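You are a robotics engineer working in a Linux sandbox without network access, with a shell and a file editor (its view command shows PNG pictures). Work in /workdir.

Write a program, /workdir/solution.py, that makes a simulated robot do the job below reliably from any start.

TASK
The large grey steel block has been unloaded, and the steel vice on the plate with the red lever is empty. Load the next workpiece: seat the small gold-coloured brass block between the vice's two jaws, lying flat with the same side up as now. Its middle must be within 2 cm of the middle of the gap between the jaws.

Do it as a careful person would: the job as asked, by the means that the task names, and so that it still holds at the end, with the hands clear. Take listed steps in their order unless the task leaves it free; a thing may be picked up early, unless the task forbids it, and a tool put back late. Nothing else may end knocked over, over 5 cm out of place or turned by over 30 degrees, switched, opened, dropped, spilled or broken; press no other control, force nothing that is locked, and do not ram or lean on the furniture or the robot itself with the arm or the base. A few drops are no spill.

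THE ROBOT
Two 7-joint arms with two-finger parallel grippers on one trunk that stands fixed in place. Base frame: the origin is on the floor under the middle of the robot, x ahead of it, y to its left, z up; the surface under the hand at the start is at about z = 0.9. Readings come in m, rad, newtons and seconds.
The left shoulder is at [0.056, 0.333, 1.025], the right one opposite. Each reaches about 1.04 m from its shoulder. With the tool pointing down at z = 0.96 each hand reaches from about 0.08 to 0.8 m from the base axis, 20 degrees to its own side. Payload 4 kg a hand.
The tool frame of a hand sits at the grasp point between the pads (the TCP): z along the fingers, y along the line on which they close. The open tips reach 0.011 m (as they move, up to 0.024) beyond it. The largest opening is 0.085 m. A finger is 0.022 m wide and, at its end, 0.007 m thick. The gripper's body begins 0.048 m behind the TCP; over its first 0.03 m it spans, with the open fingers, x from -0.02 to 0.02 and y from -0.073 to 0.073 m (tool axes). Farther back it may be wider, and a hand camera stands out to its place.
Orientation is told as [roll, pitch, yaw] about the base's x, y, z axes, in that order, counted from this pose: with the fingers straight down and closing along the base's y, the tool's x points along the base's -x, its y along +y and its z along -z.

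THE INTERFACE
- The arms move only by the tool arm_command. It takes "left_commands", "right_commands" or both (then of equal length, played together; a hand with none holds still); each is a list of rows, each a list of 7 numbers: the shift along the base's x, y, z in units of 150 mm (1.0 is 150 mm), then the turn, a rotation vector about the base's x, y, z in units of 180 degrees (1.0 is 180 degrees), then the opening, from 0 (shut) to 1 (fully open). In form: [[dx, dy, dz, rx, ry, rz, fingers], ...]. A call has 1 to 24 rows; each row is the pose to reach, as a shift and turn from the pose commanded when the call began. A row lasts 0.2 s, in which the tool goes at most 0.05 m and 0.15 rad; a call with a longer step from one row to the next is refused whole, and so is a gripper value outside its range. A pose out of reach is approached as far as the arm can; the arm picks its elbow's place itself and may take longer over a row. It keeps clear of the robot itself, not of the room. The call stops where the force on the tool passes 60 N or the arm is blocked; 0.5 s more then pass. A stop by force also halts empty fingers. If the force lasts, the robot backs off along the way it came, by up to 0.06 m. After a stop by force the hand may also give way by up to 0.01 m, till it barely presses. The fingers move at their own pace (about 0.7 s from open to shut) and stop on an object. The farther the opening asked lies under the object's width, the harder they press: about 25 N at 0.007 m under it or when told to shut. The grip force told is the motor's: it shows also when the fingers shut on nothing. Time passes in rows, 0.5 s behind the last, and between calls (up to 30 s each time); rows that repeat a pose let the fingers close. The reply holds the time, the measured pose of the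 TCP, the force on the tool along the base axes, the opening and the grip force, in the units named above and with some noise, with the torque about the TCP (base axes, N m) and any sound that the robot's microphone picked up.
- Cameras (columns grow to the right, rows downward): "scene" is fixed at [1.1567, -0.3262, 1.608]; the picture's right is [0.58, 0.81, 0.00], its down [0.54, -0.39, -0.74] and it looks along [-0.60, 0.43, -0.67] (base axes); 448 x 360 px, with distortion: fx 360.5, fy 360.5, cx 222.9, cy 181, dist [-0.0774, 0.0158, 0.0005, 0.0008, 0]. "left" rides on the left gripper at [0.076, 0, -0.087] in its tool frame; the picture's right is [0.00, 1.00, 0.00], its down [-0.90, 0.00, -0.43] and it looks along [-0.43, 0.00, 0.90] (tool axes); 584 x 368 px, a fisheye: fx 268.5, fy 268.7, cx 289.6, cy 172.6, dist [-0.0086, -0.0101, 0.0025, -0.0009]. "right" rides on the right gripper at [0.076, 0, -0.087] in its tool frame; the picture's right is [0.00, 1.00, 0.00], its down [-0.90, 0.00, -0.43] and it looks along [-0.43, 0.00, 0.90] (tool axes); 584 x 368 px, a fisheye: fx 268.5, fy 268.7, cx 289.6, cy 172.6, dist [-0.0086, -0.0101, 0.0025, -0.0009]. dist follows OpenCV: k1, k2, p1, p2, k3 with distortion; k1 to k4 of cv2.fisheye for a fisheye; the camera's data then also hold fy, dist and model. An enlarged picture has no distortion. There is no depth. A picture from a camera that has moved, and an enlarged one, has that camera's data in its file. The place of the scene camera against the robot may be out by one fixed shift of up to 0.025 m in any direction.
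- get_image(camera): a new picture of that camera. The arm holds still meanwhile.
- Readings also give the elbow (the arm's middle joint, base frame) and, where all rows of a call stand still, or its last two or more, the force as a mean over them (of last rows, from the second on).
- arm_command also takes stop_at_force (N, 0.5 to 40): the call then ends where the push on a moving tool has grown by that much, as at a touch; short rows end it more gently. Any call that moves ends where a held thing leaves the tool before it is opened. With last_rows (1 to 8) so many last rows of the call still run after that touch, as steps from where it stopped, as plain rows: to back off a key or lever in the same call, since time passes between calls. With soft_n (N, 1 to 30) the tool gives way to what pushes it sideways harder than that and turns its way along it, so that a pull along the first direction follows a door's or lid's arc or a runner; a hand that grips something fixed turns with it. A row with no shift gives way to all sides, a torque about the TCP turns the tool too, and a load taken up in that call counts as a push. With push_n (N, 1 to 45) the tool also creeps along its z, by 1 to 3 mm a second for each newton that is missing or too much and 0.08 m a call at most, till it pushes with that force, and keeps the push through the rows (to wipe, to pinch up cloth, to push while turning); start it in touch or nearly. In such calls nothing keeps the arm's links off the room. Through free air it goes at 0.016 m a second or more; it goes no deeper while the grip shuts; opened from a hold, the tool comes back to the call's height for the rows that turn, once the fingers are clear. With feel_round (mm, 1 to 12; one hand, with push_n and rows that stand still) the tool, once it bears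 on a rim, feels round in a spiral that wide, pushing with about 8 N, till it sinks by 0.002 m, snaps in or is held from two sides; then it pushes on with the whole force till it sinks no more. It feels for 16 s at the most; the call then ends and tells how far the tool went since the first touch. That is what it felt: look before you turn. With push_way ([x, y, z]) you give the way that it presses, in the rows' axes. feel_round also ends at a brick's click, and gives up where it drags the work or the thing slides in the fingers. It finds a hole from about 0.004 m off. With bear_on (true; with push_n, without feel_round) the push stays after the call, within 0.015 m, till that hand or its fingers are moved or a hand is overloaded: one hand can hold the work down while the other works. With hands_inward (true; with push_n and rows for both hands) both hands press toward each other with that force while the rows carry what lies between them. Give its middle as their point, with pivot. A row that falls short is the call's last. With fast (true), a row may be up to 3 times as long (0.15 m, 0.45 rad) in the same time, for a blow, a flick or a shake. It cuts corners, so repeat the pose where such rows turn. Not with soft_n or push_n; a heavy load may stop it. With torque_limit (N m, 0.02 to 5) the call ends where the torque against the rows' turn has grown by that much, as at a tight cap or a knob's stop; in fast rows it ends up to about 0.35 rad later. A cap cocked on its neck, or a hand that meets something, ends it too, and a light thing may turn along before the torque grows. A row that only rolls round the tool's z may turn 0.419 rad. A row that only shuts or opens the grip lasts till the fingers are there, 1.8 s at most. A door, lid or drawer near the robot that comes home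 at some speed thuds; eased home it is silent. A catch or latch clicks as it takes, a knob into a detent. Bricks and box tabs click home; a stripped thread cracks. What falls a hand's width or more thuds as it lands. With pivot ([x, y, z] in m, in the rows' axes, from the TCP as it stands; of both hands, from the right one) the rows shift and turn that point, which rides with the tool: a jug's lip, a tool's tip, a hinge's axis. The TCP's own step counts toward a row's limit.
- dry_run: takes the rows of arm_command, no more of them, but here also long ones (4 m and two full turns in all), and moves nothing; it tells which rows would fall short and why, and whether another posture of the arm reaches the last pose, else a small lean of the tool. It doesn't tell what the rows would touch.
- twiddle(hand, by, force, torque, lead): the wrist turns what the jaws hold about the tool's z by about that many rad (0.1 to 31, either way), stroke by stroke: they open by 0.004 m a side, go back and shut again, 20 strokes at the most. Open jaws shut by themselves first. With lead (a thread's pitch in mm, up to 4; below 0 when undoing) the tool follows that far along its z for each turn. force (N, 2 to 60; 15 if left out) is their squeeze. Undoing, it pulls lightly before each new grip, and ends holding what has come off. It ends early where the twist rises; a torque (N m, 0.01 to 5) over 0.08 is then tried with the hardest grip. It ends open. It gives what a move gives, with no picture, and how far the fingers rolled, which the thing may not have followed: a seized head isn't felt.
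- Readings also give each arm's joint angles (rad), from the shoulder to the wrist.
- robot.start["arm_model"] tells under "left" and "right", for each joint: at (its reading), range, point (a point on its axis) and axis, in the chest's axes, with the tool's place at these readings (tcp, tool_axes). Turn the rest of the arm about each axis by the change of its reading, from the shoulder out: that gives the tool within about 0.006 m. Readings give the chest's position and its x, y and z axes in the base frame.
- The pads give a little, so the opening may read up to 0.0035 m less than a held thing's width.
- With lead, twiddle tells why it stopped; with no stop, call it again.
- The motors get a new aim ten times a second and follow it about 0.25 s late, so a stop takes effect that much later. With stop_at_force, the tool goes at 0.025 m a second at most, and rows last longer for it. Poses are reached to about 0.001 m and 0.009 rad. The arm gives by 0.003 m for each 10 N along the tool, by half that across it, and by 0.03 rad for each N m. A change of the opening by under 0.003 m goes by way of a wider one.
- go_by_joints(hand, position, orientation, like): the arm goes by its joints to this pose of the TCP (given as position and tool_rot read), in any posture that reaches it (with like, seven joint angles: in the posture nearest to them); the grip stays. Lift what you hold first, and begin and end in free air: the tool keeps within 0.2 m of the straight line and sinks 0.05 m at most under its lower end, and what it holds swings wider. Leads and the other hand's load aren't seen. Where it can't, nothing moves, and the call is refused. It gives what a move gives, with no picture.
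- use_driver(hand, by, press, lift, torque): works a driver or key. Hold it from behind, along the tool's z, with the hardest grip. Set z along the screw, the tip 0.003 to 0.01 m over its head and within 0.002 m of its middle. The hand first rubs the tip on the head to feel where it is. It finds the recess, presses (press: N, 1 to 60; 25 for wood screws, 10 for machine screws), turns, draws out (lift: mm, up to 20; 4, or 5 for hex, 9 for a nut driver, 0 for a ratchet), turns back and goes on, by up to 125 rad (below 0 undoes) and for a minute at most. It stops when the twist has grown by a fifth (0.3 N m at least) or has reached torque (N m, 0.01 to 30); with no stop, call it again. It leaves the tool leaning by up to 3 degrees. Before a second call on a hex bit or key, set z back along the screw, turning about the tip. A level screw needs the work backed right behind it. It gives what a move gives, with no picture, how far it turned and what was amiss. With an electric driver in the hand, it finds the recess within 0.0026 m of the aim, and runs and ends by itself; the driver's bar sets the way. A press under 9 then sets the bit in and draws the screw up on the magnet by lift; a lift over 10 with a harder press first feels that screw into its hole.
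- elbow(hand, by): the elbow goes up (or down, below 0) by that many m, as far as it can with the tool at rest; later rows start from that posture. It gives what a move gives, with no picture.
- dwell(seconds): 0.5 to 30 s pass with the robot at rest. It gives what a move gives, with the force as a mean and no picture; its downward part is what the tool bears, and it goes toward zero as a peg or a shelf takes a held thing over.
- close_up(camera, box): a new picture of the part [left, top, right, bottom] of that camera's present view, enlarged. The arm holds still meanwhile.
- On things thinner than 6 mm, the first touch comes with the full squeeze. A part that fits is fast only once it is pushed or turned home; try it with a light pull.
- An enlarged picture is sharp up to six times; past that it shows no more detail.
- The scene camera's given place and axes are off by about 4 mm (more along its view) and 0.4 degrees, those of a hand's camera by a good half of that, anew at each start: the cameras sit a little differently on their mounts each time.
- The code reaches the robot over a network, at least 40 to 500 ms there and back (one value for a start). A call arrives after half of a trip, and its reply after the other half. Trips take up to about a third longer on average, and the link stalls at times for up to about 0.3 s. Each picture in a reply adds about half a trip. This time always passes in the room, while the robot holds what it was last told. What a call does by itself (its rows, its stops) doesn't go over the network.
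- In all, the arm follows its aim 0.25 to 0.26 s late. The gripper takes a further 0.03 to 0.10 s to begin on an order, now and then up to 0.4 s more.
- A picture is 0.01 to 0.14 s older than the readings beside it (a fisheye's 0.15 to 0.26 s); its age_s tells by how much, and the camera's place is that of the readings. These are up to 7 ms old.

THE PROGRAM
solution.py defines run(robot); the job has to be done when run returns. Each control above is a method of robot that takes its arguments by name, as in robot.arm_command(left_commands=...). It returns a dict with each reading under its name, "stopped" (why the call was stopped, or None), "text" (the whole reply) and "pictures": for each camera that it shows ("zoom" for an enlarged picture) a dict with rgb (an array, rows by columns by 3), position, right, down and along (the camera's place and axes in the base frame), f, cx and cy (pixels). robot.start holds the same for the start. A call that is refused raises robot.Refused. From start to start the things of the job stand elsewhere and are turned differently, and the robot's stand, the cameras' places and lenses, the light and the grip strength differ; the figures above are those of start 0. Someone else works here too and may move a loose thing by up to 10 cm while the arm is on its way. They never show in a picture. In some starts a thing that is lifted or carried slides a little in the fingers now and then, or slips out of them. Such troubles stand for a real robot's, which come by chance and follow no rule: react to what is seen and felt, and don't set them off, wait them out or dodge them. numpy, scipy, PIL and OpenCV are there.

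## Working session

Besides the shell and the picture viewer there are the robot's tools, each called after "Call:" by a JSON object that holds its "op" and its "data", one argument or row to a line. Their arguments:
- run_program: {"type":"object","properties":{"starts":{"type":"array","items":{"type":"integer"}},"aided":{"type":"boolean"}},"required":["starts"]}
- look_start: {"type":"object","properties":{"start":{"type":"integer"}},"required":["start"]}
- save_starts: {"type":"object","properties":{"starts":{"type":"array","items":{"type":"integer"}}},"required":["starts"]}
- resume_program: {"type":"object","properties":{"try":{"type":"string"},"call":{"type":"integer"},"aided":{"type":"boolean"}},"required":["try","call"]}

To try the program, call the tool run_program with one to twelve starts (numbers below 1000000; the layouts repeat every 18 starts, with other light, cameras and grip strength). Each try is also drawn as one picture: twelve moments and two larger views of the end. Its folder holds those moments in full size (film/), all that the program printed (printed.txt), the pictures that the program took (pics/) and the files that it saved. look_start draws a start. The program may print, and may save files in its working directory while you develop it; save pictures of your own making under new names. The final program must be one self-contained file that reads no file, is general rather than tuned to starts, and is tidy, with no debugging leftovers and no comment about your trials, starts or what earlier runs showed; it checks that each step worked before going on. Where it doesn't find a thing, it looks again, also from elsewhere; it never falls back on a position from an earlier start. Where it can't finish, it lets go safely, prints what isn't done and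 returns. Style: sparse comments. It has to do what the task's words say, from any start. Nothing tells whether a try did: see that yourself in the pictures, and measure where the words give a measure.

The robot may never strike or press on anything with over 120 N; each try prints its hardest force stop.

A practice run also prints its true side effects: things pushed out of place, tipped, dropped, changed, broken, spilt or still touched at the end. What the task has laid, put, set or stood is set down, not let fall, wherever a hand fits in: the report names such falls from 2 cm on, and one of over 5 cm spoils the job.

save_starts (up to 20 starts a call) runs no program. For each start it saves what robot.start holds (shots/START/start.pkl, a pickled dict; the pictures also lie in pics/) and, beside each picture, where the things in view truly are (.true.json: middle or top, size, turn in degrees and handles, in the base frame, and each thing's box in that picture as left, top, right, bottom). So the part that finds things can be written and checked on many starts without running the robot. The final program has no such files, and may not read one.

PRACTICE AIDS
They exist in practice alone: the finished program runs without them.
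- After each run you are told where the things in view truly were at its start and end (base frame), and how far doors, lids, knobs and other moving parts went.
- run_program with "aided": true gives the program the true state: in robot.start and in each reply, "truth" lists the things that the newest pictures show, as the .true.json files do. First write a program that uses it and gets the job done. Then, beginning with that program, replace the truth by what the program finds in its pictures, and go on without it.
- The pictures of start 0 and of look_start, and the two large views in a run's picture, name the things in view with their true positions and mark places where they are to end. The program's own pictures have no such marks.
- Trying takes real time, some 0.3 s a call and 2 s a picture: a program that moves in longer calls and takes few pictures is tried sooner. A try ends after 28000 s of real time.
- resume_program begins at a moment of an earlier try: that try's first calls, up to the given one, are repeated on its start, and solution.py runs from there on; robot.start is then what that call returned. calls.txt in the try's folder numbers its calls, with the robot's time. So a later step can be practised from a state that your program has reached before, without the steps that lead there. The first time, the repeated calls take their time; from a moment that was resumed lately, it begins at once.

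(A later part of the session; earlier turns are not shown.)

Call:
{"op": "run_program", "data": {
  "starts": [36,37,38,39,40,41,42,43,44,45,46,47],
  "aided": true
}}

```text
start 36: the program ran to its end; ended at 120 s after 48 calls; force stops 0; side effects: none; picture: runs/014_start36/film.png
truly, at the start (base frame, m): brass blank middle [0.365, 0.137, 0.915], turned -39.0 degrees; vice jaws top [0.95, 0.05, 1.012], turned -109.0 degrees; large grey steel block middle [0.38, 0.35, 0.983], turned -90.0 degrees; red T-handle vice wrench middle [0.599, -0.053, 0.912], turned -85.0 degrees; swarf tin middle [0.59, -0.172, 0.925], turned -90.0 degrees; blue shop rag middle [0.622, 0.418, 0.901]; paint brush middle [0.58, -0.362, 0.908], turned -82.0 degrees
truly, at the end (base frame, m): brass blank middle [0.949, 0.05, 1.027], turned -17.0 degrees; vice jaws top [0.95, 0.05, 1.012], turned -109.0 degrees; front vice jaw middle [0.91, 0.064, 0.996], slid to 0.0004 (shut -0.012, open 0.022); brass vice spindle middle [0.947, 0.051, 0.969], turned to -65.0 degrees (shut -3960.0, open 2160.0); steel centring vice middle [0.95, 0.05, 0.945], turned -109.0 degrees; back vice jaw middle [0.99, 0.036, 0.996], slid to 0.0004 (shut -0.012, open 0.022); red plate lock lever middle [0.881, -0.076, 0.923], turned to 0.0 degrees (shut 0.0, open 60.0); red T-handle vice wrench middle [0.599, -0.053, 0.912], turned -85.0 degrees; swarf curl middle [0.61, -0.175, 0.909], turned -81.0 degrees; swarf tin middle [0.59, -0.172, 0.925], turned -90.0 degrees; swarf curl middle [0.597, -0.172, 0.909], turned -87.0 degrees; swarf curl middle [0.583, -0.175, 0.909], turned -93.0 degrees; blue shop rag middle [0.622, 0.418, 0.901]; aluminium blank middle [0.76, -0.292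, 0.92], turned -86.0 degrees
truly, parts that move: front vice jaw slides from -12 (shut) to 22 (open) mm: 0.4 at the start, 0.4 to 0.4 on the way, 0.4 at the end; brass vice spindle turns from -3960 (shut) to 2160 (open) degrees: -65 at the start, -65 to -65 on the way, -65 at the end; red plate lock lever turns from 0 (shut) to 60 (open) degrees: 0 at the start, 0 to 0 on the way, 0 at the end; back vice jaw slides from -12 (shut) to 22 (open) mm: 0.4 at the start, 0.4 to 0.4 on the way, 0.4 at the end
INSPECT [-1.12  0.31 -0.79] [-16.5   1.    0.8]
The brass block is seated between the jaws.

start 37: the program ran to its end; ended at 239 s after 117 calls; force stops 0; side effects: none; picture: runs/014_start37/film.png
truly, at the start (base frame, m): brass blank middle [0.574, 0.086, 0.915], turned 48.0 degrees; vice jaws top [0.95, 0.0, 1.012], turned -109.0 degrees; large grey steel block middle [0.38, 0.3, 0.983], turned -90.0 degrees; swarf tin middle [0.59, -0.187, 0.925], turned -90.0 degrees; swarf curl middle [0.583, -0.19, 0.909], turned -93.0 degrees; red T-handle vice wrench middle [0.599, -0.068, 0.912], turned -85.0 degrees; swarf curl middle [0.597, -0.187, 0.909], turned -87.0 degrees; swarf curl middle [0.61, -0.19, 0.909], turned -81.0 degrees; paint brush middle [0.58, -0.377, 0.908], turned -82.0 degrees; blue shop rag middle [0.622, 0.368, 0.901]; aluminium blank middle [0.76, -0.307, 0.92], turned -86.0 degrees
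truly, at the end (base frame, m): brass blank middle [0.949, 0.001, 1.027], turned -17.0 degrees; vice jaws top [0.95, 0.0, 1.012], turned -109.0 degrees; front vice jaw middle [0.91, 0.014, 0.996], slid to 0.0004 (shut -0.012, open 0.022); brass vice spindle middle [0.947, 0.001, 0.969], turned to -65.0 degrees (shut -3960.0, open 2160.0); steel centring vice middle [0.95, 0.0, 0.945], turned -109.0 degrees; back vice jaw middle [0.99, -0.014, 0.996], slid to 0.0004 (shut -0.012, open 0.022); red plate lock lever middle [0.881, -0.126, 0.923], turned to 0.0 degrees (shut 0.0, open 60.0); red T-handle vice wrench middle [0.599, -0.068, 0.912], turned -85.0 degrees; swarf curl middle [0.61, -0.19, 0.909], turned -81.0 degrees; swarf tin middle [0.59, -0.187, 0.925], turned -90.0 degrees; swarf curl middle [0.597, -0.187, 0.909], turned -87.0 degrees; aluminium blank middle [0.76, -0.307, 0.92], turned -86.0 degrees; blue shop rag middle [0.622, 0.368, 0.901]
truly, parts that move: front vice jaw slides from -12 (shut) to 22 (open) mm: 0.4 at the start, 0.4 to 0.4 on the way, 0.4 at the end; brass vice spindle turns from -3960 (shut) to 2160 (open) degrees: -65 at the start, -65 to -65 on the way, -65 at the end; red plate lock lever turns from 0 (shut) to 60 (open) degrees: 0 at the start, 0 to 0 on the way, 0 at the end; back vice jaw slides from -12 (shut) to 22 (open) mm: 0.4 at the start, 0.4 to 0.4 on the way, 0.4 at the end
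STOP 56 ['load'] stopped in row 8 (left hand): the held thing left the tool; the commanded pose is now the 
INSPECT [ 2.27 -0.6  -0.59] [-18.2  -4.5  -0.3]
INSPECT [ 2.19  0.79 -0.04] [-17.4  -5.2   0.8]
INSPECT [ 2.59 -0.34 -0.47] [-18.4  -3.1   0.1]
INSPECT [-0.55  0.73 -1.2 ] [-17.3   0.4  -0. ]
The brass block is seated between the jaws.

start 38: the program ran to its end; ended at 107 s after 49 calls; force stops 0; side effects: none; picture: runs/014_start38/film.png
truly, at the start (base frame, m): brass blank middle [0.623, 0.014, 0.915], turned -126.0 degrees; vice jaws top [0.9, 0.05, 1.012], turned -109.0 degrees; large grey steel block middle [0.33, 0.35, 0.983], turned -90.0 degrees; red T-handle vice wrench middle [0.58, -0.201, 0.912], turned -85.0 degrees; swarf tin middle [0.571, -0.32, 0.925], turned -90.0 degrees; swarf curl middle [0.564, -0.323, 0.909], turned -93.0 degrees; swarf curl middle [0.591, -0.323, 0.909], turned -81.0 degrees; blue shop rag middle [0.572, 0.418, 0.901]; paint brush middle [0.561, -0.51, 0.908], turned -82.0 degrees
truly, at the end (base frame, m): brass blank middle [0.899, 0.05, 1.027], turned 163.0 degrees; vice jaws top [0.9, 0.05, 1.012], turned -109.0 degrees; front vice jaw middle [0.86, 0.064, 0.996], slid to 0.0004 (shut -0.012, open 0.022); brass vice spindle middle [0.897, 0.051, 0.969], turned to -65.0 degrees (shut -3960.0, open 2160.0); steel centring vice middle [0.9, 0.05, 0.945], turned -109.0 degrees; back vice jaw middle [0.94, 0.036, 0.996], slid to 0.0004 (shut -0.012, open 0.022); red plate lock lever middle [0.831, -0.076, 0.923], turned to 0.0 degrees (shut 0.0, open 60.0); blue shop rag middle [0.572, 0.418, 0.901]; red T-handle vice wrench middle [0.58, -0.201, 0.912], turned -85.0 degrees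; paint brush middle [0.561, -0.51, 0.908], turned -82.0 degrees
truly, parts that move: front vice jaw slides from -12 (shut) to 22 (open) mm: 0.4 at the start, 0.4 to 0.4 on the way, 0.4 at the end; brass vice spindle turns from -3960 (shut) to 2160 (open) degrees: -65 at the start, -65 to -65 on the way, -65 at the end; red plate lock lever turns from 0 (shut) to 60 (open) degrees: 0 at the start, 0 to 0 on the way, 0 at the end; back vice jaw slides from -12 (shut) to 22 (open) mm: 0.4 at the start, 0.4 to 0.4 on the way, 0.4 at the end
INSPECT [-0.13 -0.41 -0.89] [-16.9   0.3  -0. ]
The brass block is seated between the jaws.

start 39: the program ran to its end; ended at 311 s after 160 calls; force stops 0; side effects: blank tipped; picture: runs/014_start39/film.png
truly, at the start (base frame, m): brass blank middle [0.479, -0.065, 0.915], turned -160.0 degrees; vice jaws top [0.9, 0.0, 1.012], turned -109.0 degrees; large grey steel block middle [0.33, 0.3, 0.983], turned -90.0 degrees; red T-handle vice wrench middle [0.508, -0.251, 0.912], turned -85.0 degrees; blue shop rag middle [0.572, 0.368, 0.901]; swarf tin middle [0.499, -0.37, 0.925], turned -90.0 degrees; swarf curl middle [0.506, -0.37, 0.909], turned -87.0 degrees; swarf curl middle [0.519, -0.373, 0.909], turned -81.0 degrees
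truly, at the end (base frame, m): brass blank middle [0.71, 0.152, 0.925], turned -170.0 degrees; vice jaws top [0.9, 0.0, 1.012], turned -109.0 degrees; large grey steel block middle [0.33, 0.3, 0.983], turned -90.0 degrees; paint brush middle [0.489, -0.56, 0.908], turned -82.0 degrees; swarf tin middle [0.499, -0.37, 0.925], turned -90.0 degrees; swarf curl middle [0.492, -0.373, 0.909], turned -93.0 degrees; swarf curl middle [0.506, -0.37, 0.909], turned -87.0 degrees; red T-handle vice wrench middle [0.508, -0.251, 0.912], turned -85.0 degrees; swarf curl middle [0.519, -0.373, 0.909], turned -81.0 degrees; front vice jaw middle [0.86, 0.014, 0.996], slid to 0.0004 (shut -0.012, open 0.022)
truly, parts that move: front vice jaw slides from -12 (shut) to 22 (open) mm: 0.4 at the start, 0.4 to 0.4 on the way, 0.4 at the end; brass vice spindle turns from -3960 (shut) to 2160 (open) degrees: -65 at the start, -65 to -65 on the way, -65 at the end; back vice jaw slides from -12 (shut) to 22 (open) mm: 0.4 at the start, 0.4 to 0.4 on the way, 0.4 at the end; red plate lock lever turns from 0 (shut) to 60 (open) degrees: 0 at the start, 0 to 0 on the way, 0 at the end
STOP 22 ['fetch'] stopped in row 11 (left hand): the held thing left the tool; the commanded pose is now the
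STOP 33 ['load'] stopped in row 13 (left hand): the held thing left the tool; the commanded pose is now the
STOP 45 ['load'] stopped in row 12 (left hand): the held thing left the tool; the commanded pose is now the
TEXT 135 left hand out of reach, approached as far as the arm can: row 6 (row 6: joint 6, 7 at its end (1 is at the shoulder); sh
TEXT 136 left hand out of reach, approached as far as the arm can: row 1 (row 1: joint 6, 7 at its end (1 is at the shoulder); sh
TEXT 137 left hand out of reach, approached as far as the arm can: row 1 (row 1: joint 6, 7 at its end (1 is at the shoulder); sh
TEXT 156 left hand out of reach, approached as far as the arm can: row 6 (row 6: joint 6, 7 at its end (1 is at the shoulder); sh
TEXT 157 left hand out of reach, approached as far as the arm can: row 1 (row 1: joint 6, 7 at its end (1 is at the shoulder); sh
TEXT 158 left hand out of reach, approached as far as the arm can: row 1 (row 1: joint 6, 7 at its end (1 is at the shoulder); sh
TEXT 159 left hand out of reach, approached as far as the arm can: row 1 (row 1: joint 6, 7 at its end (1 is at the shoulder); sh
Not done: the brass block is not seated in the vice (the way of the arm is blocked).

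start 40: the program ran to its end; ended at 124 s after 52 calls; force stops 0; side effects: none; picture: runs/014_start40/film.png
truly, at the start (base frame, m): brass blank middle [0.406, -0.037, 0.915], turned -3.0 degrees; vice jaws top [0.9, 0.0, 1.012], turned -109.0 degrees; large grey steel block middle [0.33, 0.3, 0.983], turned -90.0 degrees; swarf tin middle [0.54, -0.202, 0.925], turned -90.0 degrees; swarf curl middle [0.533, -0.205, 0.909], turned -93.0 degrees; swarf curl middle [0.547, -0.202, 0.909], turned -87.0 degrees; red T-handle vice wrench middle [0.549, -0.083, 0.912], turned -85.0 degrees; paint brush middle [0.53, -0.392, 0.908], turned -82.0 degrees; aluminium blank middle [0.71, -0.322, 0.92], turned -86.0 degrees; blue shop rag middle [0.572, 0.368, 0.901]; aluminium blank middle [0.7, -0.442, 0.92], turned -96.0 degrees
truly, at the end (base frame, m): brass blank middle [0.901, 0.001, 1.027], turned -17.0 degrees; vice jaws top [0.9, 0.0, 1.012], turned -109.0 degrees; front vice jaw middle [0.86, 0.014, 0.996], slid to 0.0004 (shut -0.012, open 0.022); brass vice spindle middle [0.897, 0.001, 0.969], turned to -65.0 degrees (shut -3960.0, open 2160.0); steel centring vice middle [0.9, 0.0, 0.945], turned -109.0 degrees; back vice jaw middle [0.94, -0.014, 0.996], slid to 0.0004 (shut -0.012, open 0.022); red plate lock lever middle [0.831, -0.126, 0.923], turned to 0.0 degrees (shut 0.0, open 60.0); red T-handle vice wrench middle [0.549, -0.083, 0.912], turned -85.0 degrees; swarf curl middle [0.56, -0.205, 0.909], turned -81.0 degrees; swarf tin middle [0.54, -0.202, 0.925], turned -90.0 degrees; swarf curl middle [0.547, -0.202, 0.909], turned -87.0 degrees; swarf curl middle [0.533, -0.205, 0.909], turned -93.0 degrees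; blue shop rag middle [0.572, 0.368, 0.901]; aluminium blank middle [0.71, -0.322, 0.92], turned -86.0 degrees; paint brush middle [0.53, -0.392, 0.908], turned -82.0 degrees
truly, parts that move: front vice jaw slides from -12 (shut) to 22 (open) mm: 0.4 at the start, 0.4 to 0.4 on the way, 0.4 at the end; brass vice spindle turns from -3960 (shut) to 2160 (open) degrees: -65 at the start, -65 to -65 on the way, -65 at the end; back vice jaw slides from -12 (shut) to 22 (open) mm: 0.4 at the start, 0.4 to 0.4 on the way, 0.4 at the end; red plate lock lever turns from 0 (shut) to 60 (open) degrees: 0 at the start, 0 to 0 on the way, 0 at the end
INSPECT [ 0.88  1.32 -0.67] [-17.2   0.9   0. ]
The brass block is seated between the jaws.

start 41: the program ran to its end; ended at 116 s after 49 calls; force stops 0; side effects: none; picture: runs/014_start41/film.png
truly, at the start (base frame, m): brass blank middle [0.276, 0.019, 0.915], turned 167.0 degrees; vice jaws top [0.9, 0.0, 1.012], turned -109.0 degrees; large grey steel block middle [0.33, 0.3, 0.983], turned -90.0 degrees; red T-handle vice wrench middle [0.549, -0.183, 0.912], turned -85.0 degrees; swarf tin middle [0.54, -0.302, 0.925], turned -90.0 degrees; blue shop rag middle [0.572, 0.368, 0.901]
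truly, at the end (base frame, m): brass blank middle [0.899, 0.001, 1.027], turned 162.0 degrees; vice jaws top [0.9, 0.0, 1.012], turned -109.0 degrees; front vice jaw middle [0.86, 0.014, 0.996], slid to 0.0004 (shut -0.012, open 0.022); brass vice spindle middle [0.897, 0.001, 0.969], turned to -65.0 degrees (shut -3960.0, open 2160.0); steel centring vice middle [0.9, 0.0, 0.945], turned -109.0 degrees; back vice jaw middle [0.94, -0.014, 0.996], slid to 0.0004 (shut -0.012, open 0.022); red plate lock lever middle [0.831, -0.126, 0.923], turned to 0.0 degrees (shut 0.0, open 60.0); red T-handle vice wrench middle [0.549, -0.183, 0.912], turned -85.0 degrees; blue shop rag middle [0.572, 0.368, 0.901]; paint brush middle [0.53, -0.492, 0.908], turned -82.0 degrees; swarf curl middle [0.56, -0.305, 0.909], turned -81.0 degrees; swarf tin middle [0.54, -0.302, 0.925], turned -90.0 degrees; swarf curl middle [0.547, -0.302, 0.909], turned -87.0 degrees
truly, parts that move: front vice jaw slides from -12 (shut) to 22 (open) mm: 0.4 at the start, 0.4 to 0.4 on the way, 0.4 at the end; brass vice spindle turns from -3960 (shut) to 2160 (open) degrees: -65 at the start, -65 to -65 on the way, -65 at the end; back vice jaw slides from -12 (shut) to 22 (open) mm: 0.4 at the start, 0.4 to 0.4 on the way, 0.4 at the end; red plate lock lever turns from 0 (shut) to 60 (open) degrees: 0 at the start, 0 to 0 on the way, 0 at the end
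INSPECT [-0.98  0.32 -0.24] [-17.5   0.4  -0.3]
The brass block is seated between the jaws.

start 42: the program ran to its end; ended at 134 s after 60 calls; force stops 0; side effects: none; picture: runs/014_start42/film.png
truly, at the start (base frame, m): brass blank middle [0.475, 0.081, 0.915], turned -99.0 degrees; vice jaws top [0.9, 0.0, 1.012], turned -109.0 degrees; large grey steel block middle [0.33, 0.3, 0.983], turned -90.0 degrees; red T-handle vice wrench middle [0.472, -0.251, 0.912], turned -85.0 degrees; blue shop rag middle [0.572, 0.368, 0.901]; swarf tin middle [0.463, -0.37, 0.925], turned -90.0 degrees; swarf curl middle [0.443, -0.37, 0.909], turned -99.0 degrees; swarf curl middle [0.456, -0.373, 0.909], turned -93.0 degrees; swarf curl middle [0.47, -0.37, 0.909], turned -87.0 degrees; swarf curl middle [0.483, -0.373, 0.909], turned -81.0 degrees
truly, at the end (base frame, m): brass blank middle [0.899, 0.0, 1.027], turned 163.0 degrees; vice jaws top [0.9, 0.0, 1.012], turned -109.0 degrees; front vice jaw middle [0.86, 0.014, 0.996], slid to 0.0004 (shut -0.012, open 0.022); brass vice spindle middle [0.897, 0.001, 0.969], turned to -65.0 degrees (shut -3960.0, open 2160.0); steel centring vice middle [0.9, 0.0, 0.945], turned -109.0 degrees; back vice jaw middle [0.94, -0.014, 0.996], slid to 0.0004 (shut -0.012, open 0.022); red plate lock lever middle [0.831, -0.126, 0.923], turned to 0.0 degrees (shut 0.0, open 60.0); paint brush middle [0.453, -0.56, 0.908], turned -82.0 degrees; blue shop rag middle [0.572, 0.368, 0.901]; swarf curl middle [0.443, -0.37, 0.909], turned -99.0 degrees; swarf tin middle [0.463, -0.37, 0.925], turned -90.0 degrees; swarf curl middle [0.456, -0.373, 0.909], turned -93.0 degrees; swarf curl middle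 [0.47, -0.37, 0.909], turned -87.0 degrees; swarf curl middle [0.483, -0.373, 0.909], turned -81.0 degrees
truly, parts that move: front vice jaw slides from -12 (shut) to 22 (open) mm: 0.4 at the start, 0.4 to 0.4 on the way, 0.4 at the end; brass vice spindle turns from -3960 (shut) to 2160 (open) degrees: -65 at the start, -65 to -65 on the way, -65 at the end; back vice jaw slides from -12 (shut) to 22 (open) mm: 0.4 at the start, 0.4 to 0.4 on the way, 0.4 at the end; red plate lock lever turns from 0 (shut) to 60 (open) degrees: 0 at the start, 0 to 0 on the way, 0 at the end
STOP 34 ['load'] stopped in row 14 (left hand): the held thing left the tool; the commanded pose is now the
INSPECT [-0.51 -0.07 -0.81] [-16.3   0.8  -0.2]
The brass block is seated between the jaws.

start 43: the program ran to its end; ended at 540 s after 318 calls; force stops 0; side effects: blank tipped; picture: runs/014_start43/film.png
truly, at the start (base frame, m): brass blank middle [0.483, 0.178, 0.915], turned -23.0 degrees; vice jaws top [0.9, 0.0, 1.012], turned -109.0 degrees; large grey steel block middle [0.33, 0.3, 0.983], turned -90.0 degrees; red T-handle vice wrench middle [0.549, -0.191, 0.912], turned -85.0 degrees; swarf tin middle [0.54, -0.31, 0.925], turned -90.0 degrees; swarf curl middle [0.52, -0.31, 0.909], turned -99.0 degrees; swarf curl middle [0.533, -0.313, 0.909], turned -93.0 degrees; swarf curl middle [0.547, -0.31, 0.909], turned -87.0 degrees; swarf curl middle [0.56, -0.313, 0.909], turned -81.0 degrees; blue shop rag middle [0.572, 0.368, 0.901]; red plate lock lever middle [0.831, -0.126, 0.923], turned to 0.0 degrees (shut 0.0, open 60.0)
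truly, at the end (base frame, m): brass blank middle [0.774, 0.063, 0.925], turned -66.0 degrees; vice jaws top [0.9, 0.0, 1.012], turned -109.0 degrees; front vice jaw middle [0.86, 0.014, 0.996], slid to 0.0004 (shut -0.012, open 0.022); brass vice spindle middle [0.897, 0.001, 0.969], turned to -65.0 degrees (shut -3960.0, open 2160.0); steel centring vice middle [0.9, 0.0, 0.945], turned -109.0 degrees; back vice jaw middle [0.94, -0.014, 0.996], slid to 0.0004 (shut -0.012, open 0.022); red plate lock lever middle [0.831, -0.126, 0.923], turned to 0.0 degrees (shut 0.0, open 60.0); red T-handle vice wrench middle [0.549, -0.191, 0.912], turned -85.0 degrees; blue shop rag middle [0.572, 0.368, 0.901]; paint brush middle [0.53, -0.5, 0.908], turned -82.0 degrees
truly, parts that move: red plate lock lever turns from 0 (shut) to 60 (open) degrees: 0 at the start, 0 to 0 on the way, 0 at the end; front vice jaw slides from -12 (shut) to 22 (open) mm: 0.4 at the start, 0.4 to 0.4 on the way, 0.4 at the end; brass vice spindle turns from -3960 (shut) to 2160 (open) degrees: -65 at the start, -65 to -65 on the way, -65 at the end; back vice jaw slides from -12 (shut) to 22 (open) mm: 0.4 at the start, 0.4 to 0.4 on the way, 0.4 at the end
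STOP 34 ['load'] stopped in row 16 (left hand): the held thing left the tool; the commanded pose is now the
STOP 44 ['load'] stopped in row 10 (left hand): the held thing left the tool; the commanded pose is now the
Not done: the brass block is not seated in the vice (it did not stay seated in any attempt).

start 44: the program ran to its end; ended at 104 s after 46 calls; force stops 0; side effects: none; picture: runs/014_start44/film.png
truly, at the start (base frame, m): brass blank middle [0.436, -0.041, 0.915], turned 2.0 degrees; vice jaws top [0.9, -0.05, 1.012], turned -109.0 degrees; large grey steel block middle [0.33, 0.25, 0.983], turned -90.0 degrees; red T-handle vice wrench middle [0.598, -0.301, 0.912], turned -85.0 degrees; blue shop rag middle [0.572, 0.318, 0.901]; swarf tin middle [0.589, -0.42, 0.925], turned -90.0 degrees; swarf curl middle [0.609, -0.423, 0.909], turned -81.0 degrees
truly, at the end (base frame, m): brass blank middle [0.899, -0.049, 1.027], turned -18.0 degrees; vice jaws top [0.9, -0.05, 1.012], turned -109.0 degrees; front vice jaw middle [0.86, -0.036, 0.996], slid to 0.0004 (shut -0.012, open 0.022); brass vice spindle middle [0.897, -0.049, 0.969], turned to -65.0 degrees (shut -3960.0, open 2160.0); steel centring vice middle [0.9, -0.05, 0.945], turned -109.0 degrees; back vice jaw middle [0.94, -0.064, 0.996], slid to 0.0004 (shut -0.012, open 0.022); red plate lock lever middle [0.831, -0.176, 0.923], turned to 0.0 degrees (shut 0.0, open 60.0); red T-handle vice wrench middle [0.598, -0.301, 0.912], turned -85.0 degrees; blue shop rag middle [0.572, 0.318, 0.901]
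truly, parts that move: front vice jaw slides from -12 (shut) to 22 (open) mm: 0.4 at the start, 0.4 to 0.4 on the way, 0.4 at the end; brass vice spindle turns from -3960 (shut) to 2160 (open) degrees: -65 at the start, -65 to -65 on the way, -65 at the end; back vice jaw slides from -12 (shut) to 22 (open) mm: 0.4 at the start, 0.4 to 0.4 on the way, 0.4 at the end; red plate lock lever turns from 0 (shut) to 60 (open) degrees: 0 at the start, 0 to 0 on the way, 0 at the end
INSPECT [-0.68  0.5  -0.82] [-18.   -0.5   0.5]
The brass block is seated between the jaws.

start 45: the program ran to its end; ended at 105 s after 48 calls; force stops 0; side effects: none; picture: runs/014_start45/film.png
truly, at the start (base frame, m): brass blank middle [0.36, 0.0, 0.915], turned -98.0 degrees; vice jaws top [0.9, 0.05, 1.012], turned -109.0 degrees; red T-handle vice wrench middle [0.549, -0.147, 0.912], turned -85.0 degrees; swarf tin middle [0.54, -0.266, 0.925], turned -90.0 degrees; swarf curl middle [0.533, -0.269, 0.909], turned -93.0 degrees; swarf curl middle [0.547, -0.266, 0.909], turned -87.0 degrees; swarf curl middle [0.56, -0.269, 0.909], turned -81.0 degrees; large grey steel block middle [0.33, 0.35, 0.983], turned -90.0 degrees; paint brush middle [0.53, -0.456, 0.908], turned -82.0 degrees; aluminium blank middle [0.71, -0.386, 0.92], turned -86.0 degrees
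truly, at the end (base frame, m): brass blank middle [0.899, 0.049, 1.027], turned -17.0 degrees; vice jaws top [0.9, 0.05, 1.012], turned -109.0 degrees; front vice jaw middle [0.86, 0.064, 0.996], slid to 0.0004 (shut -0.012, open 0.022); brass vice spindle middle [0.897, 0.051, 0.969], turned to -65.0 degrees (shut -3960.0, open 2160.0); steel centring vice middle [0.9, 0.05, 0.945], turned -109.0 degrees; back vice jaw middle [0.94, 0.036, 0.996], slid to 0.0004 (shut -0.012, open 0.022); red plate lock lever middle [0.831, -0.076, 0.923], turned to 0.0 degrees (shut 0.0, open 60.0); red T-handle vice wrench middle [0.549, -0.147, 0.912], turned -85.0 degrees; blue shop rag middle [0.572, 0.418, 0.901]; paint brush middle [0.53, -0.456, 0.908], turned -82.0 degrees
truly, parts that move: front vice jaw slides from -12 (shut) to 22 (open) mm: 0.4 at the start, 0.4 to 0.4 on the way, 0.4 at the end; brass vice spindle turns from -3960 (shut) to 2160 (open) degrees: -65 at the start, -65 to -65 on the way, -65 at the end; red plate lock lever turns from 0 (shut) to 60 (open) degrees: 0 at the start, 0 to 0 on the way, 0 at the end; back vice jaw slides from -12 (shut) to 22 (open) mm: 0.4 at the start, 0.4 to 0.4 on the way, 0.4 at the end
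INSPECT [ 0.21 -0.78 -0.82] [-16.8   0.5   0. ]
The brass block is seated between the jaws.

start 46: the program ran to its end; ended at 123 s after 49 calls; force stops 0; side effects: none; picture: runs/014_start46/film.png
truly, at the start (base frame, m): brass blank middle [0.273, -0.073, 0.915], turned -132.0 degrees; vice jaws top [0.9, 0.0, 1.012], turned -109.0 degrees; large grey steel block middle [0.33, 0.3, 0.983], turned -90.0 degrees; swarf tin middle [0.54, -0.248, 0.925], turned -90.0 degrees; swarf curl middle [0.533, -0.251, 0.909], turned -93.0 degrees; red T-handle vice wrench middle [0.549, -0.129, 0.912], turned -85.0 degrees; swarf curl middle [0.547, -0.248, 0.909], turned -87.0 degrees; swarf curl middle [0.56, -0.251, 0.909], turned -81.0 degrees; paint brush middle [0.53, -0.438, 0.908], turned -82.0 degrees; blue shop rag middle [0.572, 0.368, 0.901]; aluminium blank middle [0.71, -0.368, 0.92], turned -86.0 degrees
truly, at the end (base frame, m): brass blank middle [0.899, 0.001, 1.027], turned 163.0 degrees; vice jaws top [0.9, 0.0, 1.012], turned -109.0 degrees; front vice jaw middle [0.86, 0.014, 0.996], slid to 0.0004 (shut -0.012, open 0.022); brass vice spindle middle [0.897, 0.001, 0.969], turned to -65.0 degrees (shut -3960.0, open 2160.0); steel centring vice middle [0.9, 0.0, 0.945], turned -109.0 degrees; back vice jaw middle [0.94, -0.014, 0.996], slid to 0.0004 (shut -0.012, open 0.022); red plate lock lever middle [0.831, -0.126, 0.923], turned to 0.0 degrees (shut 0.0, open 60.0); red T-handle vice wrench middle [0.549, -0.129, 0.912], turned -85.0 degrees; swarf curl middle [0.56, -0.251, 0.909], turned -81.0 degrees; swarf tin middle [0.54, -0.248, 0.925], turned -90.0 degrees; swarf curl middle [0.547, -0.248, 0.909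], turned -87.0 degrees; blue shop rag middle [0.572, 0.368, 0.901]; swarf curl middle [0.533, -0.251, 0.909], turned -93.0 degrees; paint brush middle [0.53, -0.438, 0.908], turned -82.0 degrees
truly, parts that move: front vice jaw slides from -12 (shut) to 22 (open) mm: 0.4 at the start, 0.4 to 0.4 on the way, 0.4 at the end; brass vice spindle turns from -3960 (shut) to 2160 (open) degrees: -65 at the start, -65 to -65 on the way, -65 at the end; back vice jaw slides from -12 (shut) to 22 (open) mm: 0.4 at the start, 0.4 to 0.4 on the way, 0.4 at the end; red plate lock lever turns from 0 (shut) to 60 (open) degrees: 0 at the start, 0 to 0 on the way, 0 at the end
INSPECT [-0.94 -0.03 -0.46] [-17.1   0.5   0.2]
The brass block is seated between the jaws.

start 47: the program ran to its end; ended at 102 s after 48 calls; force stops 0; side effects: none; picture: runs/014_start47/film.png
truly, at the start (base frame, m): brass blank middle [0.298, -0.064, 0.915], turned 178.0 degrees; vice jaws top [0.9, 0.05, 1.012], turned -109.0 degrees; large grey steel block middle [0.33, 0.35, 0.983], turned -90.0 degrees; swarf tin middle [0.54, -0.19, 0.925], turned -90.0 degrees; red T-handle vice wrench middle [0.549, -0.071, 0.912], turned -85.0 degrees; swarf curl middle [0.56, -0.193, 0.909], turned -81.0 degrees; paint brush middle [0.53, -0.38, 0.908], turned -82.0 degrees
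truly, at the end (base frame, m): brass blank middle [0.899, 0.049, 1.027], turned 163.0 degrees; vice jaws top [0.9, 0.05, 1.012], turned -109.0 degrees; front vice jaw middle [0.86, 0.064, 0.996], slid to 0.0004 (shut -0.012, open 0.022); brass vice spindle middle [0.897, 0.051, 0.969], turned to -65.0 degrees (shut -3960.0, open 2160.0); steel centring vice middle [0.9, 0.05, 0.945], turned -109.0 degrees; back vice jaw middle [0.94, 0.036, 0.996], slid to 0.0004 (shut -0.012, open 0.022); red plate lock lever middle [0.831, -0.076, 0.923], turned to 0.0 degrees (shut 0.0, open 60.0); red T-handle vice wrench middle [0.549, -0.071, 0.912], turned -85.0 degrees; swarf curl middle [0.56, -0.193, 0.909], turned -81.0 degrees; swarf tin middle [0.54, -0.19, 0.925], turned -90.0 degrees; swarf curl middle [0.547, -0.19, 0.909], turned -87.0 degrees; blue shop rag middle [0.572, 0.418, 0.901]; swarf curl middle [0.533, -0.193, 0.909], turned -93.0 degrees; paint brush middle [0.53, -0.38, 0.908], turned -82.0 degrees
truly, parts that move: front vice jaw slides from -12 (shut) to 22 (open) mm: 0.4 at the start, 0.4 to 0.4 on the way, 0.4 at the end; brass vice spindle turns from -3960 (shut) to 2160 (open) degrees: -65 at the start, -65 to -65 on the way, -65 at the end; red plate lock lever turns from 0 (shut) to 60 (open) degrees: 0 at the start, 0 to 0 on the way, 0 at the end; back vice jaw slides from -12 (shut) to 22 (open) mm: 0.4 at the start, 0.4 to 0.4 on the way, 0.4 at the end
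INSPECT [ 0.25 -1.2  -0.77] [-17.    0.4  -0.1]
The brass block is seated between the jaws.
```

```bash
cd /workdir; for s in 39 43; do echo == $s; awk '/> fetch/{f=1} f' runs/014_start$s/log.txt | sed -e 's/ q \[[^]]*\]//' | grep -v "travel\|= fit\|> spot\|< spot" | cut -c1-190 | head -95; done
```

```text
== 39
> fetch [ 0.4817 -0.063   0.9153  0.3527  0.      0.    ]
  > plan [ 0.4817 -0.063   0.9153  0.3527  0.      0.    ]
  < plan Plan(cost=np.float64(0.09974476534102326), pick=array([ 0.481 , -0.0633,  0.9258,  0.3527,  0.2094]), put=array([ 0.7089,  0.1522,  0.9258, -0.0832,  0.2094]), width=np.float64(0.05
    #15 t=42.5 arm 10 [0.7368 0.0582 1.0965] [-0.001  0.979  2.84 ] F [-0.2, -0.8, -0.3] w 0.0852 
    #16 t=46.8 arm 17 [ 0.4815 -0.0628  0.9859] [ 0.002  0.208 -2.789] F [0.9, 0.1, -0.1] w 0.0745 
    #17 PIC left [0.479, -0.065, 0.915] -160.0 0
  > take [ 0.4785 -0.0632  0.9258  0.3672  0.2094] 0.05
    #18 t=49.0 arm 3 [ 0.4781 -0.0634  0.9608] [ 0.004  0.209 -2.772] F [-0.5, 0.2, -0.4] w 0.0745 
    #19 t=51.9 arm 11 [ 0.4783 -0.0633  0.9252] [ 0.004  0.209 -2.772] F [-0.1, 0.3, -0.3] w 0.0745 
    #20 t=53.8 arm 1 [ 0.479  -0.0633  0.9258] [ 0.002  0.213 -2.773] F [-0.5, -1.0, 0.3] w 0.0502 
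  < take True 
  #21 t=55.8 arm 6 [ 0.4785 -0.0636  0.9433] [-0.005  0.206 -2.775] F [0.6, 0.0, -7.3] w 0.0502 
  #22 t=58.6 arm 17 [0.6233 0.0733 0.9453] [-0.002  0.211 -3.051] F [1.0, 2.0, 0.2] w 0.0 stopped in row 11 (left hand): the held thing left the tool; the commanded pose is now the
  > put_down
    > let_go
      #23 t=60.3 arm 1 [0.6214 0.0696 0.945 ] [ 0.     0.209 -3.056] F [0.0, -0.4, -0.1] w 0.0851 
      #24 t=61.7 arm 3 [0.6215 0.07   1.0056] [ 0.     0.211 -3.055] F [-0.2, 0.6, 0.0] w 0.0851 
    < let_go None 
      #25 PIC left [0.57, 0.023, 0.915] -168.0 0
  < put_down [0.5711 0.0243 0.9148 0.2252 0.     0.    ] 
< fetch [0.5711 0.0243 0.9148 0.2252 0.     0.    ] 
> fetch [0.5711 0.0243 0.9148 0.2252 0.     0.    ]
  > plan [0.5711 0.0243 0.9148 0.2252 0.     0.    ]
  < plan Plan(cost=np.float64(0.5074851700247436), pick=array([0.5678, 0.0236, 0.9239, 0.2252, 0.9774]), put=None, width=np.float64(0.05)) 
    #26 t=65.9 arm 11 [0.5676 0.0235 0.9831] [ 0.003  0.972 -2.913] F [-0.7, -0.1, 0.3] w 0.0744 
    #27 PIC left [0.57, 0.023, 0.915] -168.0 0
  > take [0.5668 0.0235 0.9239 0.2149 0.9774] 0.05
    #28 t=68.3 arm 3 [0.567  0.0239 0.9593] [-0.007  0.977 -2.931] F [0.4, -0.1, -1.1] w 0.0744 
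    #29 t=71.5 arm 12 [0.5664 0.0222 0.9234] [ 0.001  0.984 -2.924] F [-0.2, -0.1, -0.3] w 0.0744 
    #30 t=73.3 arm 1 [0.5663 0.022  0.9233] [ 0.002  0.986 -2.924] F [-0.6, -1.4, 0.3] w 0.0501 
  < take True 
  > load [0.5701 0.0242 0.9134 0.2149 0.     0.    ]
    > sight_hold
      #31 PIC zoom [0.57, 0.023, 0.915] -168.0 0
    < sight_hold True off [-319.6801  -85.9895 -112.4739] pitch 0.53 level 57.0
    #32 t=76.2 arm 6 [0.5664 0.0227 0.9416] [ 0.     0.981 -2.925] F [0.0, -0.2, -7.9] w 0.0501 
    #33 t=79.5 arm 16 [0.7463 0.0537 1.0176] [0.005 1.019 2.84 ] F [0.3, 0.2, 1.5] w 0.0 stopped in row 13 (left hand): the held thing left the tool; the commanded pose is now the
    > put_down
      > let_go
        #34 t=81.2 arm 1 [0.7463 0.0538 1.013 ] [-0.004  1.007  2.833] F [0.0, 0.4, 0.0] w 0.0854 
      < let_go None 
        #35 PIC left [0.718, 0.054, 0.915] 180.0 0
        #36 t=84.9 arm 7 [0.6508 0.0939 1.0248] [-0.002  0.75   2.751] F [-0.8, -0.2, 0.4] w 0.0854 
        #37 PIC left [0.718, 0.054, 0.915] 180.0 0
    < put_down [ 0.7208  0.0556  0.9148 -0.0043  0.      0.    ] 
  < load [ 0.7208  0.0556  0.9148 -0.0043  0.      0.    ] 
< fetch [ 0.7208  0.0556  0.9148 -0.0043  0.      0.    ] 
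> fetch [ 0.7208  0.0556  0.9148 -0.0043  0.      0.    ]
  > plan [ 0.7208  0.0556  0.9148 -0.0043  0.      0.    ]
  < plan Plan(cost=np.float64(0.09974476534102326), pick=array([ 0.7175,  0.0556,  0.9239, -0.0043,  0.9774]), put=None, width=np.float64(0.05)) 
    #38 t=88.2 arm 8 [0.7181 0.0554 0.9836] [0.002 0.983 3.141] F [0.4, -0.2, 0.3] w 0.074 
    #39 PIC left [0.718, 0.054, 0.915] 180.0 0
  > take [ 0.7157  0.0554  0.9239 -0.003   0.9774] 0.05
    #40 t=90.7 arm 3 [0.7159 0.0545 0.959 ] [-0.004  0.974  3.134] F [0.6, 0.4, 0.3] w 0.074 
    #41 t=93.9 arm 12 [0.7157 0.056  0.9235] [ 0.009  0.975 -3.136] F [0.4, 0.0, 0.5] w 0.074 
    #42 t=95.7 arm 1 [0.7159 0.0558 0.924 ] [ 0.011  0.978 -3.138] F [-0.7, -0.3, -0.2] w 0.05 
  < take True 
  > load [ 0.719   0.0554  0.9147 -0.003   0.      0.    ]
    > sight_hold
      #43 PIC zoom [0.719, 0.056, 0.915] -180.0 0
    < sight_hold True off [-189.8549   -6.2849 -112.6036] pitch 0.41 level 56.4
    #44 t=98.3 arm 6 [0.7156 0.0554 0.9413] [-0.007  0.977  3.131] F [-0.1, 0.4, -6.9] w 0.05 
    #45 t=101.7 arm 12 [0.7448 0.0534 1.0498] [0.007 1.013 2.852] F [0.0, 0.2, 0.0] w 0.0 stopped in row 12 (left hand): the held thing left the tool; the commanded pose is now the
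    > put_down
      > let_go
        #46 t=103.5 arm 1 [0.7449 0.0535 1.0496] [0.007 1.013 2.852] F [1.1, 0.2, -0.5] w 0.0854 
      < let_go None 
        #47 PIC left [0.759, 0.02, 0.925] -120.0 90
        #48 t=107.0 arm 8 [0.6497 0.092  1.0248] [-0.003  0.747  2.747] F [0.1, 0.1, 0.7] w 0.0854 
        #49 PIC left [0.759, 0.02, 0.925] -120.0 90
    < put_down [0.7724 0.0169 0.9103 1.117  0.     0.    ] 
  < load [0.7724 0.0169 0.9103 1.117  0.     0.    ] 
< fetch [0.7724 0.0169 0.9103 1.117  0.     0.    ] 
> fetch [0.7724 0.0169 0.9103 1.117  0.     0.    ]
  > plan [0.7724 0.0169 0.9103 1.117  0.     0.    ]
  < plan Plan(cost=np.float64(2.1298212889858648), pick=array([ 0.7709,  0.0176,  0.9267, -0.4538,  0.4189]), put=array([ 0.7095,  0.1538,  0.9267, -1.404 ,  0.4189]), width=np.float64(0.06)
    #50 t=111.2 arm 9 [0.7719 0.018  0.9867] [0.001 0.419 2.69 ] F [0.5, 0.8, -0.1] w 0.0854 
    #51 PIC left [0.759, 0.02, 0.925] -120.0 90
    #52 t=114.4 arm 8 [0.679  0.0592 1.0198] [0.007 0.752 2.724] F [0.4, 0.1, 0.9] w 0.0854 
    #53 PIC left [0.759, 0.02, 0.925] -120.0 90
    #54 t=118.0 arm 9 [0.7106 0.098  1.0206] [-0.005  0.747  2.222] F [0.1, -0.6, -0.6] w 0.0854 
    #55 PIC left [0.759, 0.02, 0.925] -120.0 90
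    #56 t=122.5 arm 13 [0.6694 0.0088 1.0191] [-0.005  0.752 -3.065] F [-0.2, 0.2, 0.0] w 0.0854 
    #57 PIC left [0.759, 0.02, 0.925] -120.0 90
< fetch None 
> search
    #58 t=127.3 arm 15 [0.3603 0.0989 1.2205] [ 0.007  0.152 -3.14 ] F [0.2, 0.1, -0.6] w 0.0854 
  #59 PIC left [0.759, 0.02, 0.925] -120.0 90
  #60 PIC scene [0.759, 0.02, 0.925] -120.0 90
< search [0.7478 0.0112 0.9148 1.0347 0.     0.    ] 
> fetch [0.7478 0.0112 0.9148 1.0347 0.     0.    ]
  > plan [0.7478 0.0112 0.9148 1.0347 0.     0.    ]
  < plan Plan(cost=np.float64(0.562925005435912), pick=array([ 0.7464,  0.0121,  0.9267, -0.5361,  0.4189]), put=array([ 0.655 ,  0.088 ,  0.9267, -1.404 ,  0.4189]), width=np.float64(0.06))
    #61 t=133.5 arm 18 [0.7464 0.0132 0.9869] [-0.002  0.421  2.604] F [-0.5, 0.0, 0.0] w 0.0854 
    #62 PIC left [0.759, 0.02, 0.925] -120.0 90
== 43
> fetch [0.484  0.1777 0.9152 2.7299 0.     0.    ]
  > plan [0.484  0.1777 0.9152 2.7299 0.     0.    ]
  < plan Plan(cost=np.float64(0.21515264171795845), pick=array([ 0.484 ,  0.1777,  0.924 , -1.9825,  0.    ]), put=array([ 0.5449, -0.0468,  0.924 , -1.9042,  0.    ]), width=np.float64(0.06
    #15 t=39.5 arm 10 [0.7341 0.0571 1.0962] [0.    0.943 2.839] F [-0.1, 0.9, 0.3] w 0.0854 
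    #16 t=44.3 arm 21 [0.4858 0.1778 0.9849] [ 0.002 -0.005  1.162] F [-0.1, -0.2, 0.7] w 0.0854 
    #17 PIC left [0.483, 0.178, 0.915] -23.0 0
  > take [ 0.4835  0.1781  0.924  -1.9793  0.    ] 0.06
    #18 t=46.1 arm 3 [0.4811 0.1774 0.9591] [0.    0.003 1.164] F [1.0, -0.4, -0.1] w 0.0854 
    #19 t=49.1 arm 12 [0.4861 0.1789 0.9248] [0.    0.003 1.164] F [-0.2, 0.0, 0.0] w 0.0854 
    #20 t=50.8 arm 1 [0.4862 0.179  0.9252] [0.005 0.002 1.164] F [-2.3, 1.2, 5.2] w 0.0599 
  < take True 
  #21 t=52.6 arm 6 [0.4832 0.1781 0.9407] [-0.003  0.002  1.164] F [-0.7, 0.2, -7.0] w 0.0599 
  #22 t=56.0 arm 14 [ 0.5441 -0.0451  0.9426] [-0.003 -0.007  1.236] F [0.3, 0.3, -7.8] w 0.0599 
  > put_down
    > let_go
      #23 t=59.2 arm 18 [ 0.5456 -0.0466  0.9253] [ 0.    -0.004  1.234] F [-0.5, -0.3, -5.2] w 0.0599 stopped in row 13 (left hand): the force on the tool changed by as much as was asked; t
      #24 t=60.2 arm 1 [ 0.546  -0.0455  0.926 ] [-0.002 -0.004  1.234] F [-0.5, 0.4, -0.6] w 0.0849 
      #25 t=61.4 arm 3 [ 0.5455 -0.0474  0.9865] [-0.002 -0.004  1.234] F [0.1, 0.5, -0.8] w 0.0849 
    < let_go None 
      #26 PIC left [0.545, -0.049, 0.915] -19.0 0
  < put_down [ 0.5456 -0.0481  0.9134  2.8008  0.      0.    ] 
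< fetch [ 0.5456 -0.0481  0.9134  2.8008  0.      0.    ] 
> fetch [ 0.5456 -0.0481  0.9134  2.8008  0.      0.    ]
  > plan [ 0.5456 -0.0481  0.9134  2.8008  0.      0.    ]
  < plan Plan(cost=np.float64(0.21515264171795845), pick=array([ 0.5426, -0.047 ,  0.9242, -0.3408,  0.9425]), put=None, width=np.float64(0.05)) 
    #27 t=66.9 arm 20 [ 0.5431 -0.0463  0.9841] [-0.005  0.943  2.794] F [0.1, 0.6, -0.4] w 0.0749 
    #28 PIC left [0.545, -0.049, 0.915] -19.0 0
  > take [ 0.5418 -0.0475  0.9242 -0.3355  0.9425] 0.05
    #29 t=68.9 arm 3 [ 0.5421 -0.0485  0.9588] [-0.004  0.944  2.803] F [-0.1, 0.1, 0.4] w 0.0749 
    #30 t=71.8 arm 11 [ 0.5399 -0.0466  0.9234] [0.01  0.943 2.815] F [-0.2, -0.5, 0.2] w 0.0749 
    #31 t=73.9 arm 1 [ 0.5399 -0.0466  0.9236] [0.012 0.943 2.815] F [-1.2, 0.0, 0.9] w 0.0498 
  < take True 
  > load [ 0.5449 -0.0486  0.9135  2.8061  0.      0.    ]
    > sight_hold
      #32 PIC zoom [0.545, -0.049, 0.915] -19.0 0
    < sight_hold True off [-319.3296 -162.0404 -113.2008] pitch 0.66 level 54.7
    #33 t=76.2 arm 6 [ 0.5405 -0.0468  0.9412] [-0.005  0.943  2.803] F [0.6, -0.5, -7.6] w 0.0498 
    #34 t=79.8 arm 18 [0.7453 0.0573 1.0228] [-0.005  0.979  2.832] F [-0.1, 0.4, 2.5] w 0.0 stopped in row 16 (left hand): the held thing left the tool; the commanded pose is now the
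    > put_down
      > let_go
        #35 t=81.4 arm 1 [0.7441 0.0564 1.0187] [-0.007  0.972  2.832] F [0.3, -0.1, 0.7] w 0.0855 
      < let_go None 
        #36 PIC left [0.724, 0.039, 0.915] -18.0 0
    < put_down [0.7257 0.0371 0.9067 2.9089 0.     0.    ] 
  < load [0.7257 0.0371 0.9067 2.9089 0.     0.    ] 
< fetch [0.7257 0.0371 0.9067 2.9089 0.     0.    ] 
> fetch [0.7257 0.0371 0.9067 2.9089 0.     0.    ]
  > plan [0.7257 0.0371 0.9067 2.9089 0.     0.    ]
  < plan Plan(cost=np.float64(0.2767563474760141), pick=array([ 0.7226,  0.0378,  0.9242, -0.2327,  0.9425]), put=None, width=np.float64(0.05)) 
    #37 t=84.1 arm 6 [0.7235 0.0389 0.9852] [0.007 0.941 2.906] F [0.4, -0.1, -0.5] w 0.0743 
    #38 PIC left [0.724, 0.039, 0.915] -18.0 0
  > take [ 0.7208  0.0402  0.9242 -0.3064  0.9425] 0.05
    #39 t=86.1 arm 3 [0.7207 0.0391 0.9578] [-0.005  0.944  2.838] F [0.0, 0.4, -0.1] w 0.0743 
    #40 t=88.9 arm 11 [0.7204 0.0403 0.9257] [-0.005  0.944  2.827] F [0.5, 0.1, -0.3] w 0.0743 
    #41 t=90.6 arm 1 [0.7204 0.0403 0.9258] [-0.005  0.944  2.827] F [0.5, 0.9, -0.4] w 0.0499 
  < take True 
  > load [0.7239 0.0392 0.9141 2.8352 0.     0.    ]
    > sight_hold
      #42 PIC zoom [0.724, 0.039, 0.915] -18.0 0
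    < sight_hold True off [-178.9327  -20.3717 -112.7858] pitch 0.20 level 54.3
    #43 t=93.0 arm 6 [0.7203 0.0396 0.9431] [0.004 0.941 2.836] F [0.8, -0.4, -6.9] w 0.0499 
    #44 t=95.6 arm 10 [0.7451 0.0542 1.0521] [-0.005  0.976  2.836] F [0.4, 0.2, 0.6] w 0.0 stopped in row 10 (left hand): the held thing left the tool; the commanded pose is now the
    > put_down
      > let_go
        #45 t=97.2 arm 1 [0.7451 0.0542 1.0522] [-0.005  0.976  2.836] F [0.4, 0.2, -0.2] w 0.0849 
      < let_go None 
        #46 PIC left [0.774, 0.063, 0.925] -66.0 90
        #47 t=100.5 arm 8 [0.6504 0.0912 1.0252] [0.005 0.747 2.766] F [0.6, -0.3, 0.3] w 0.0849 
        #48 PIC left [0.774, 0.063, 0.925] -66.0 90
        #49 t=103.7 arm 8 [0.6964 0.0739 1.055 ] [-0.007  0.358  2.756] F [-0.8, 0.6, 0.6] w 0.0849 
        #50 PIC left [0.774, 0.063, 0.925] -66.0 90
        #51 t=106.9 arm 9 [0.7123 0.0944 1.0564] [-0.002  0.345  2.259] F [0.4, 0.7, 0.2] w 0.0849 
        #52 PIC left [0.774, 0.063, 0.925] -66.0 90
    < put_down None 
  < load None 
< fetch None 
> search
    #53 t=111.5 arm 16 [0.3624 0.099  1.2202] [ 0.002  0.15  -3.136] F [-0.2, 0.2, 0.0] w 0.0849 
  #54 PIC left [0.774, 0.063, 0.925] -66.0 90
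  #55 PIC scene [0.774, 0.063, 0.925] -66.0 90
    #56 t=114.7 arm 9 [0.4981 0.0388 1.22  ] [0.003 0.294 3.136] F [-0.4, 0.8, 0.2] w 0.0849 
  #57 PIC left [0.774, 0.063, 0.925] -66.0 90
  #58 PIC scene [0.774, 0.063, 0.925] -66.0 90
    #59 t=118.1 arm 9 [0.6308 0.0423 1.2195] [0.    0.854 3.14 ] F [-0.3, -0.5, -0.5] w 0.0849 
  #60 PIC left [0.774, 0.063, 0.925] -66.0 90
  #61 PIC scene [0.774, 0.063, 0.925] -66.0 90
    #62 t=122.1 arm 10 [0.5995 0.2501 1.2208] [-0.002  0.705 -2.74 ] F [0.6, -0.2, 0.1] w 0.0849 
  #63 PIC left [0.774, 0.063, 0.925] -66.0 90
  #64 PIC scene [0.774, 0.063, 0.925] -66.0 90
    #65 t=127.3 arm 15 [ 0.5484 -0.1198  1.2199] [0.002 0.693 2.449] F [-0.8, 0.4, 0.1] w 0.0849 
  #66 PIC left [0.774, 0.063, 0.925] -66.0 90
  #67 PIC scene [0.774, 0.063, 0.925] -66.0 90
< search [0.7813 0.0669 0.9127 2.0694 0.     0.    ] 
> fetch [0.7813 0.0669 0.9127 2.0694 0.     0.    ]
  > plan [0.7813 0.0669 0.9127 2.0694 0.     0.    ]
```

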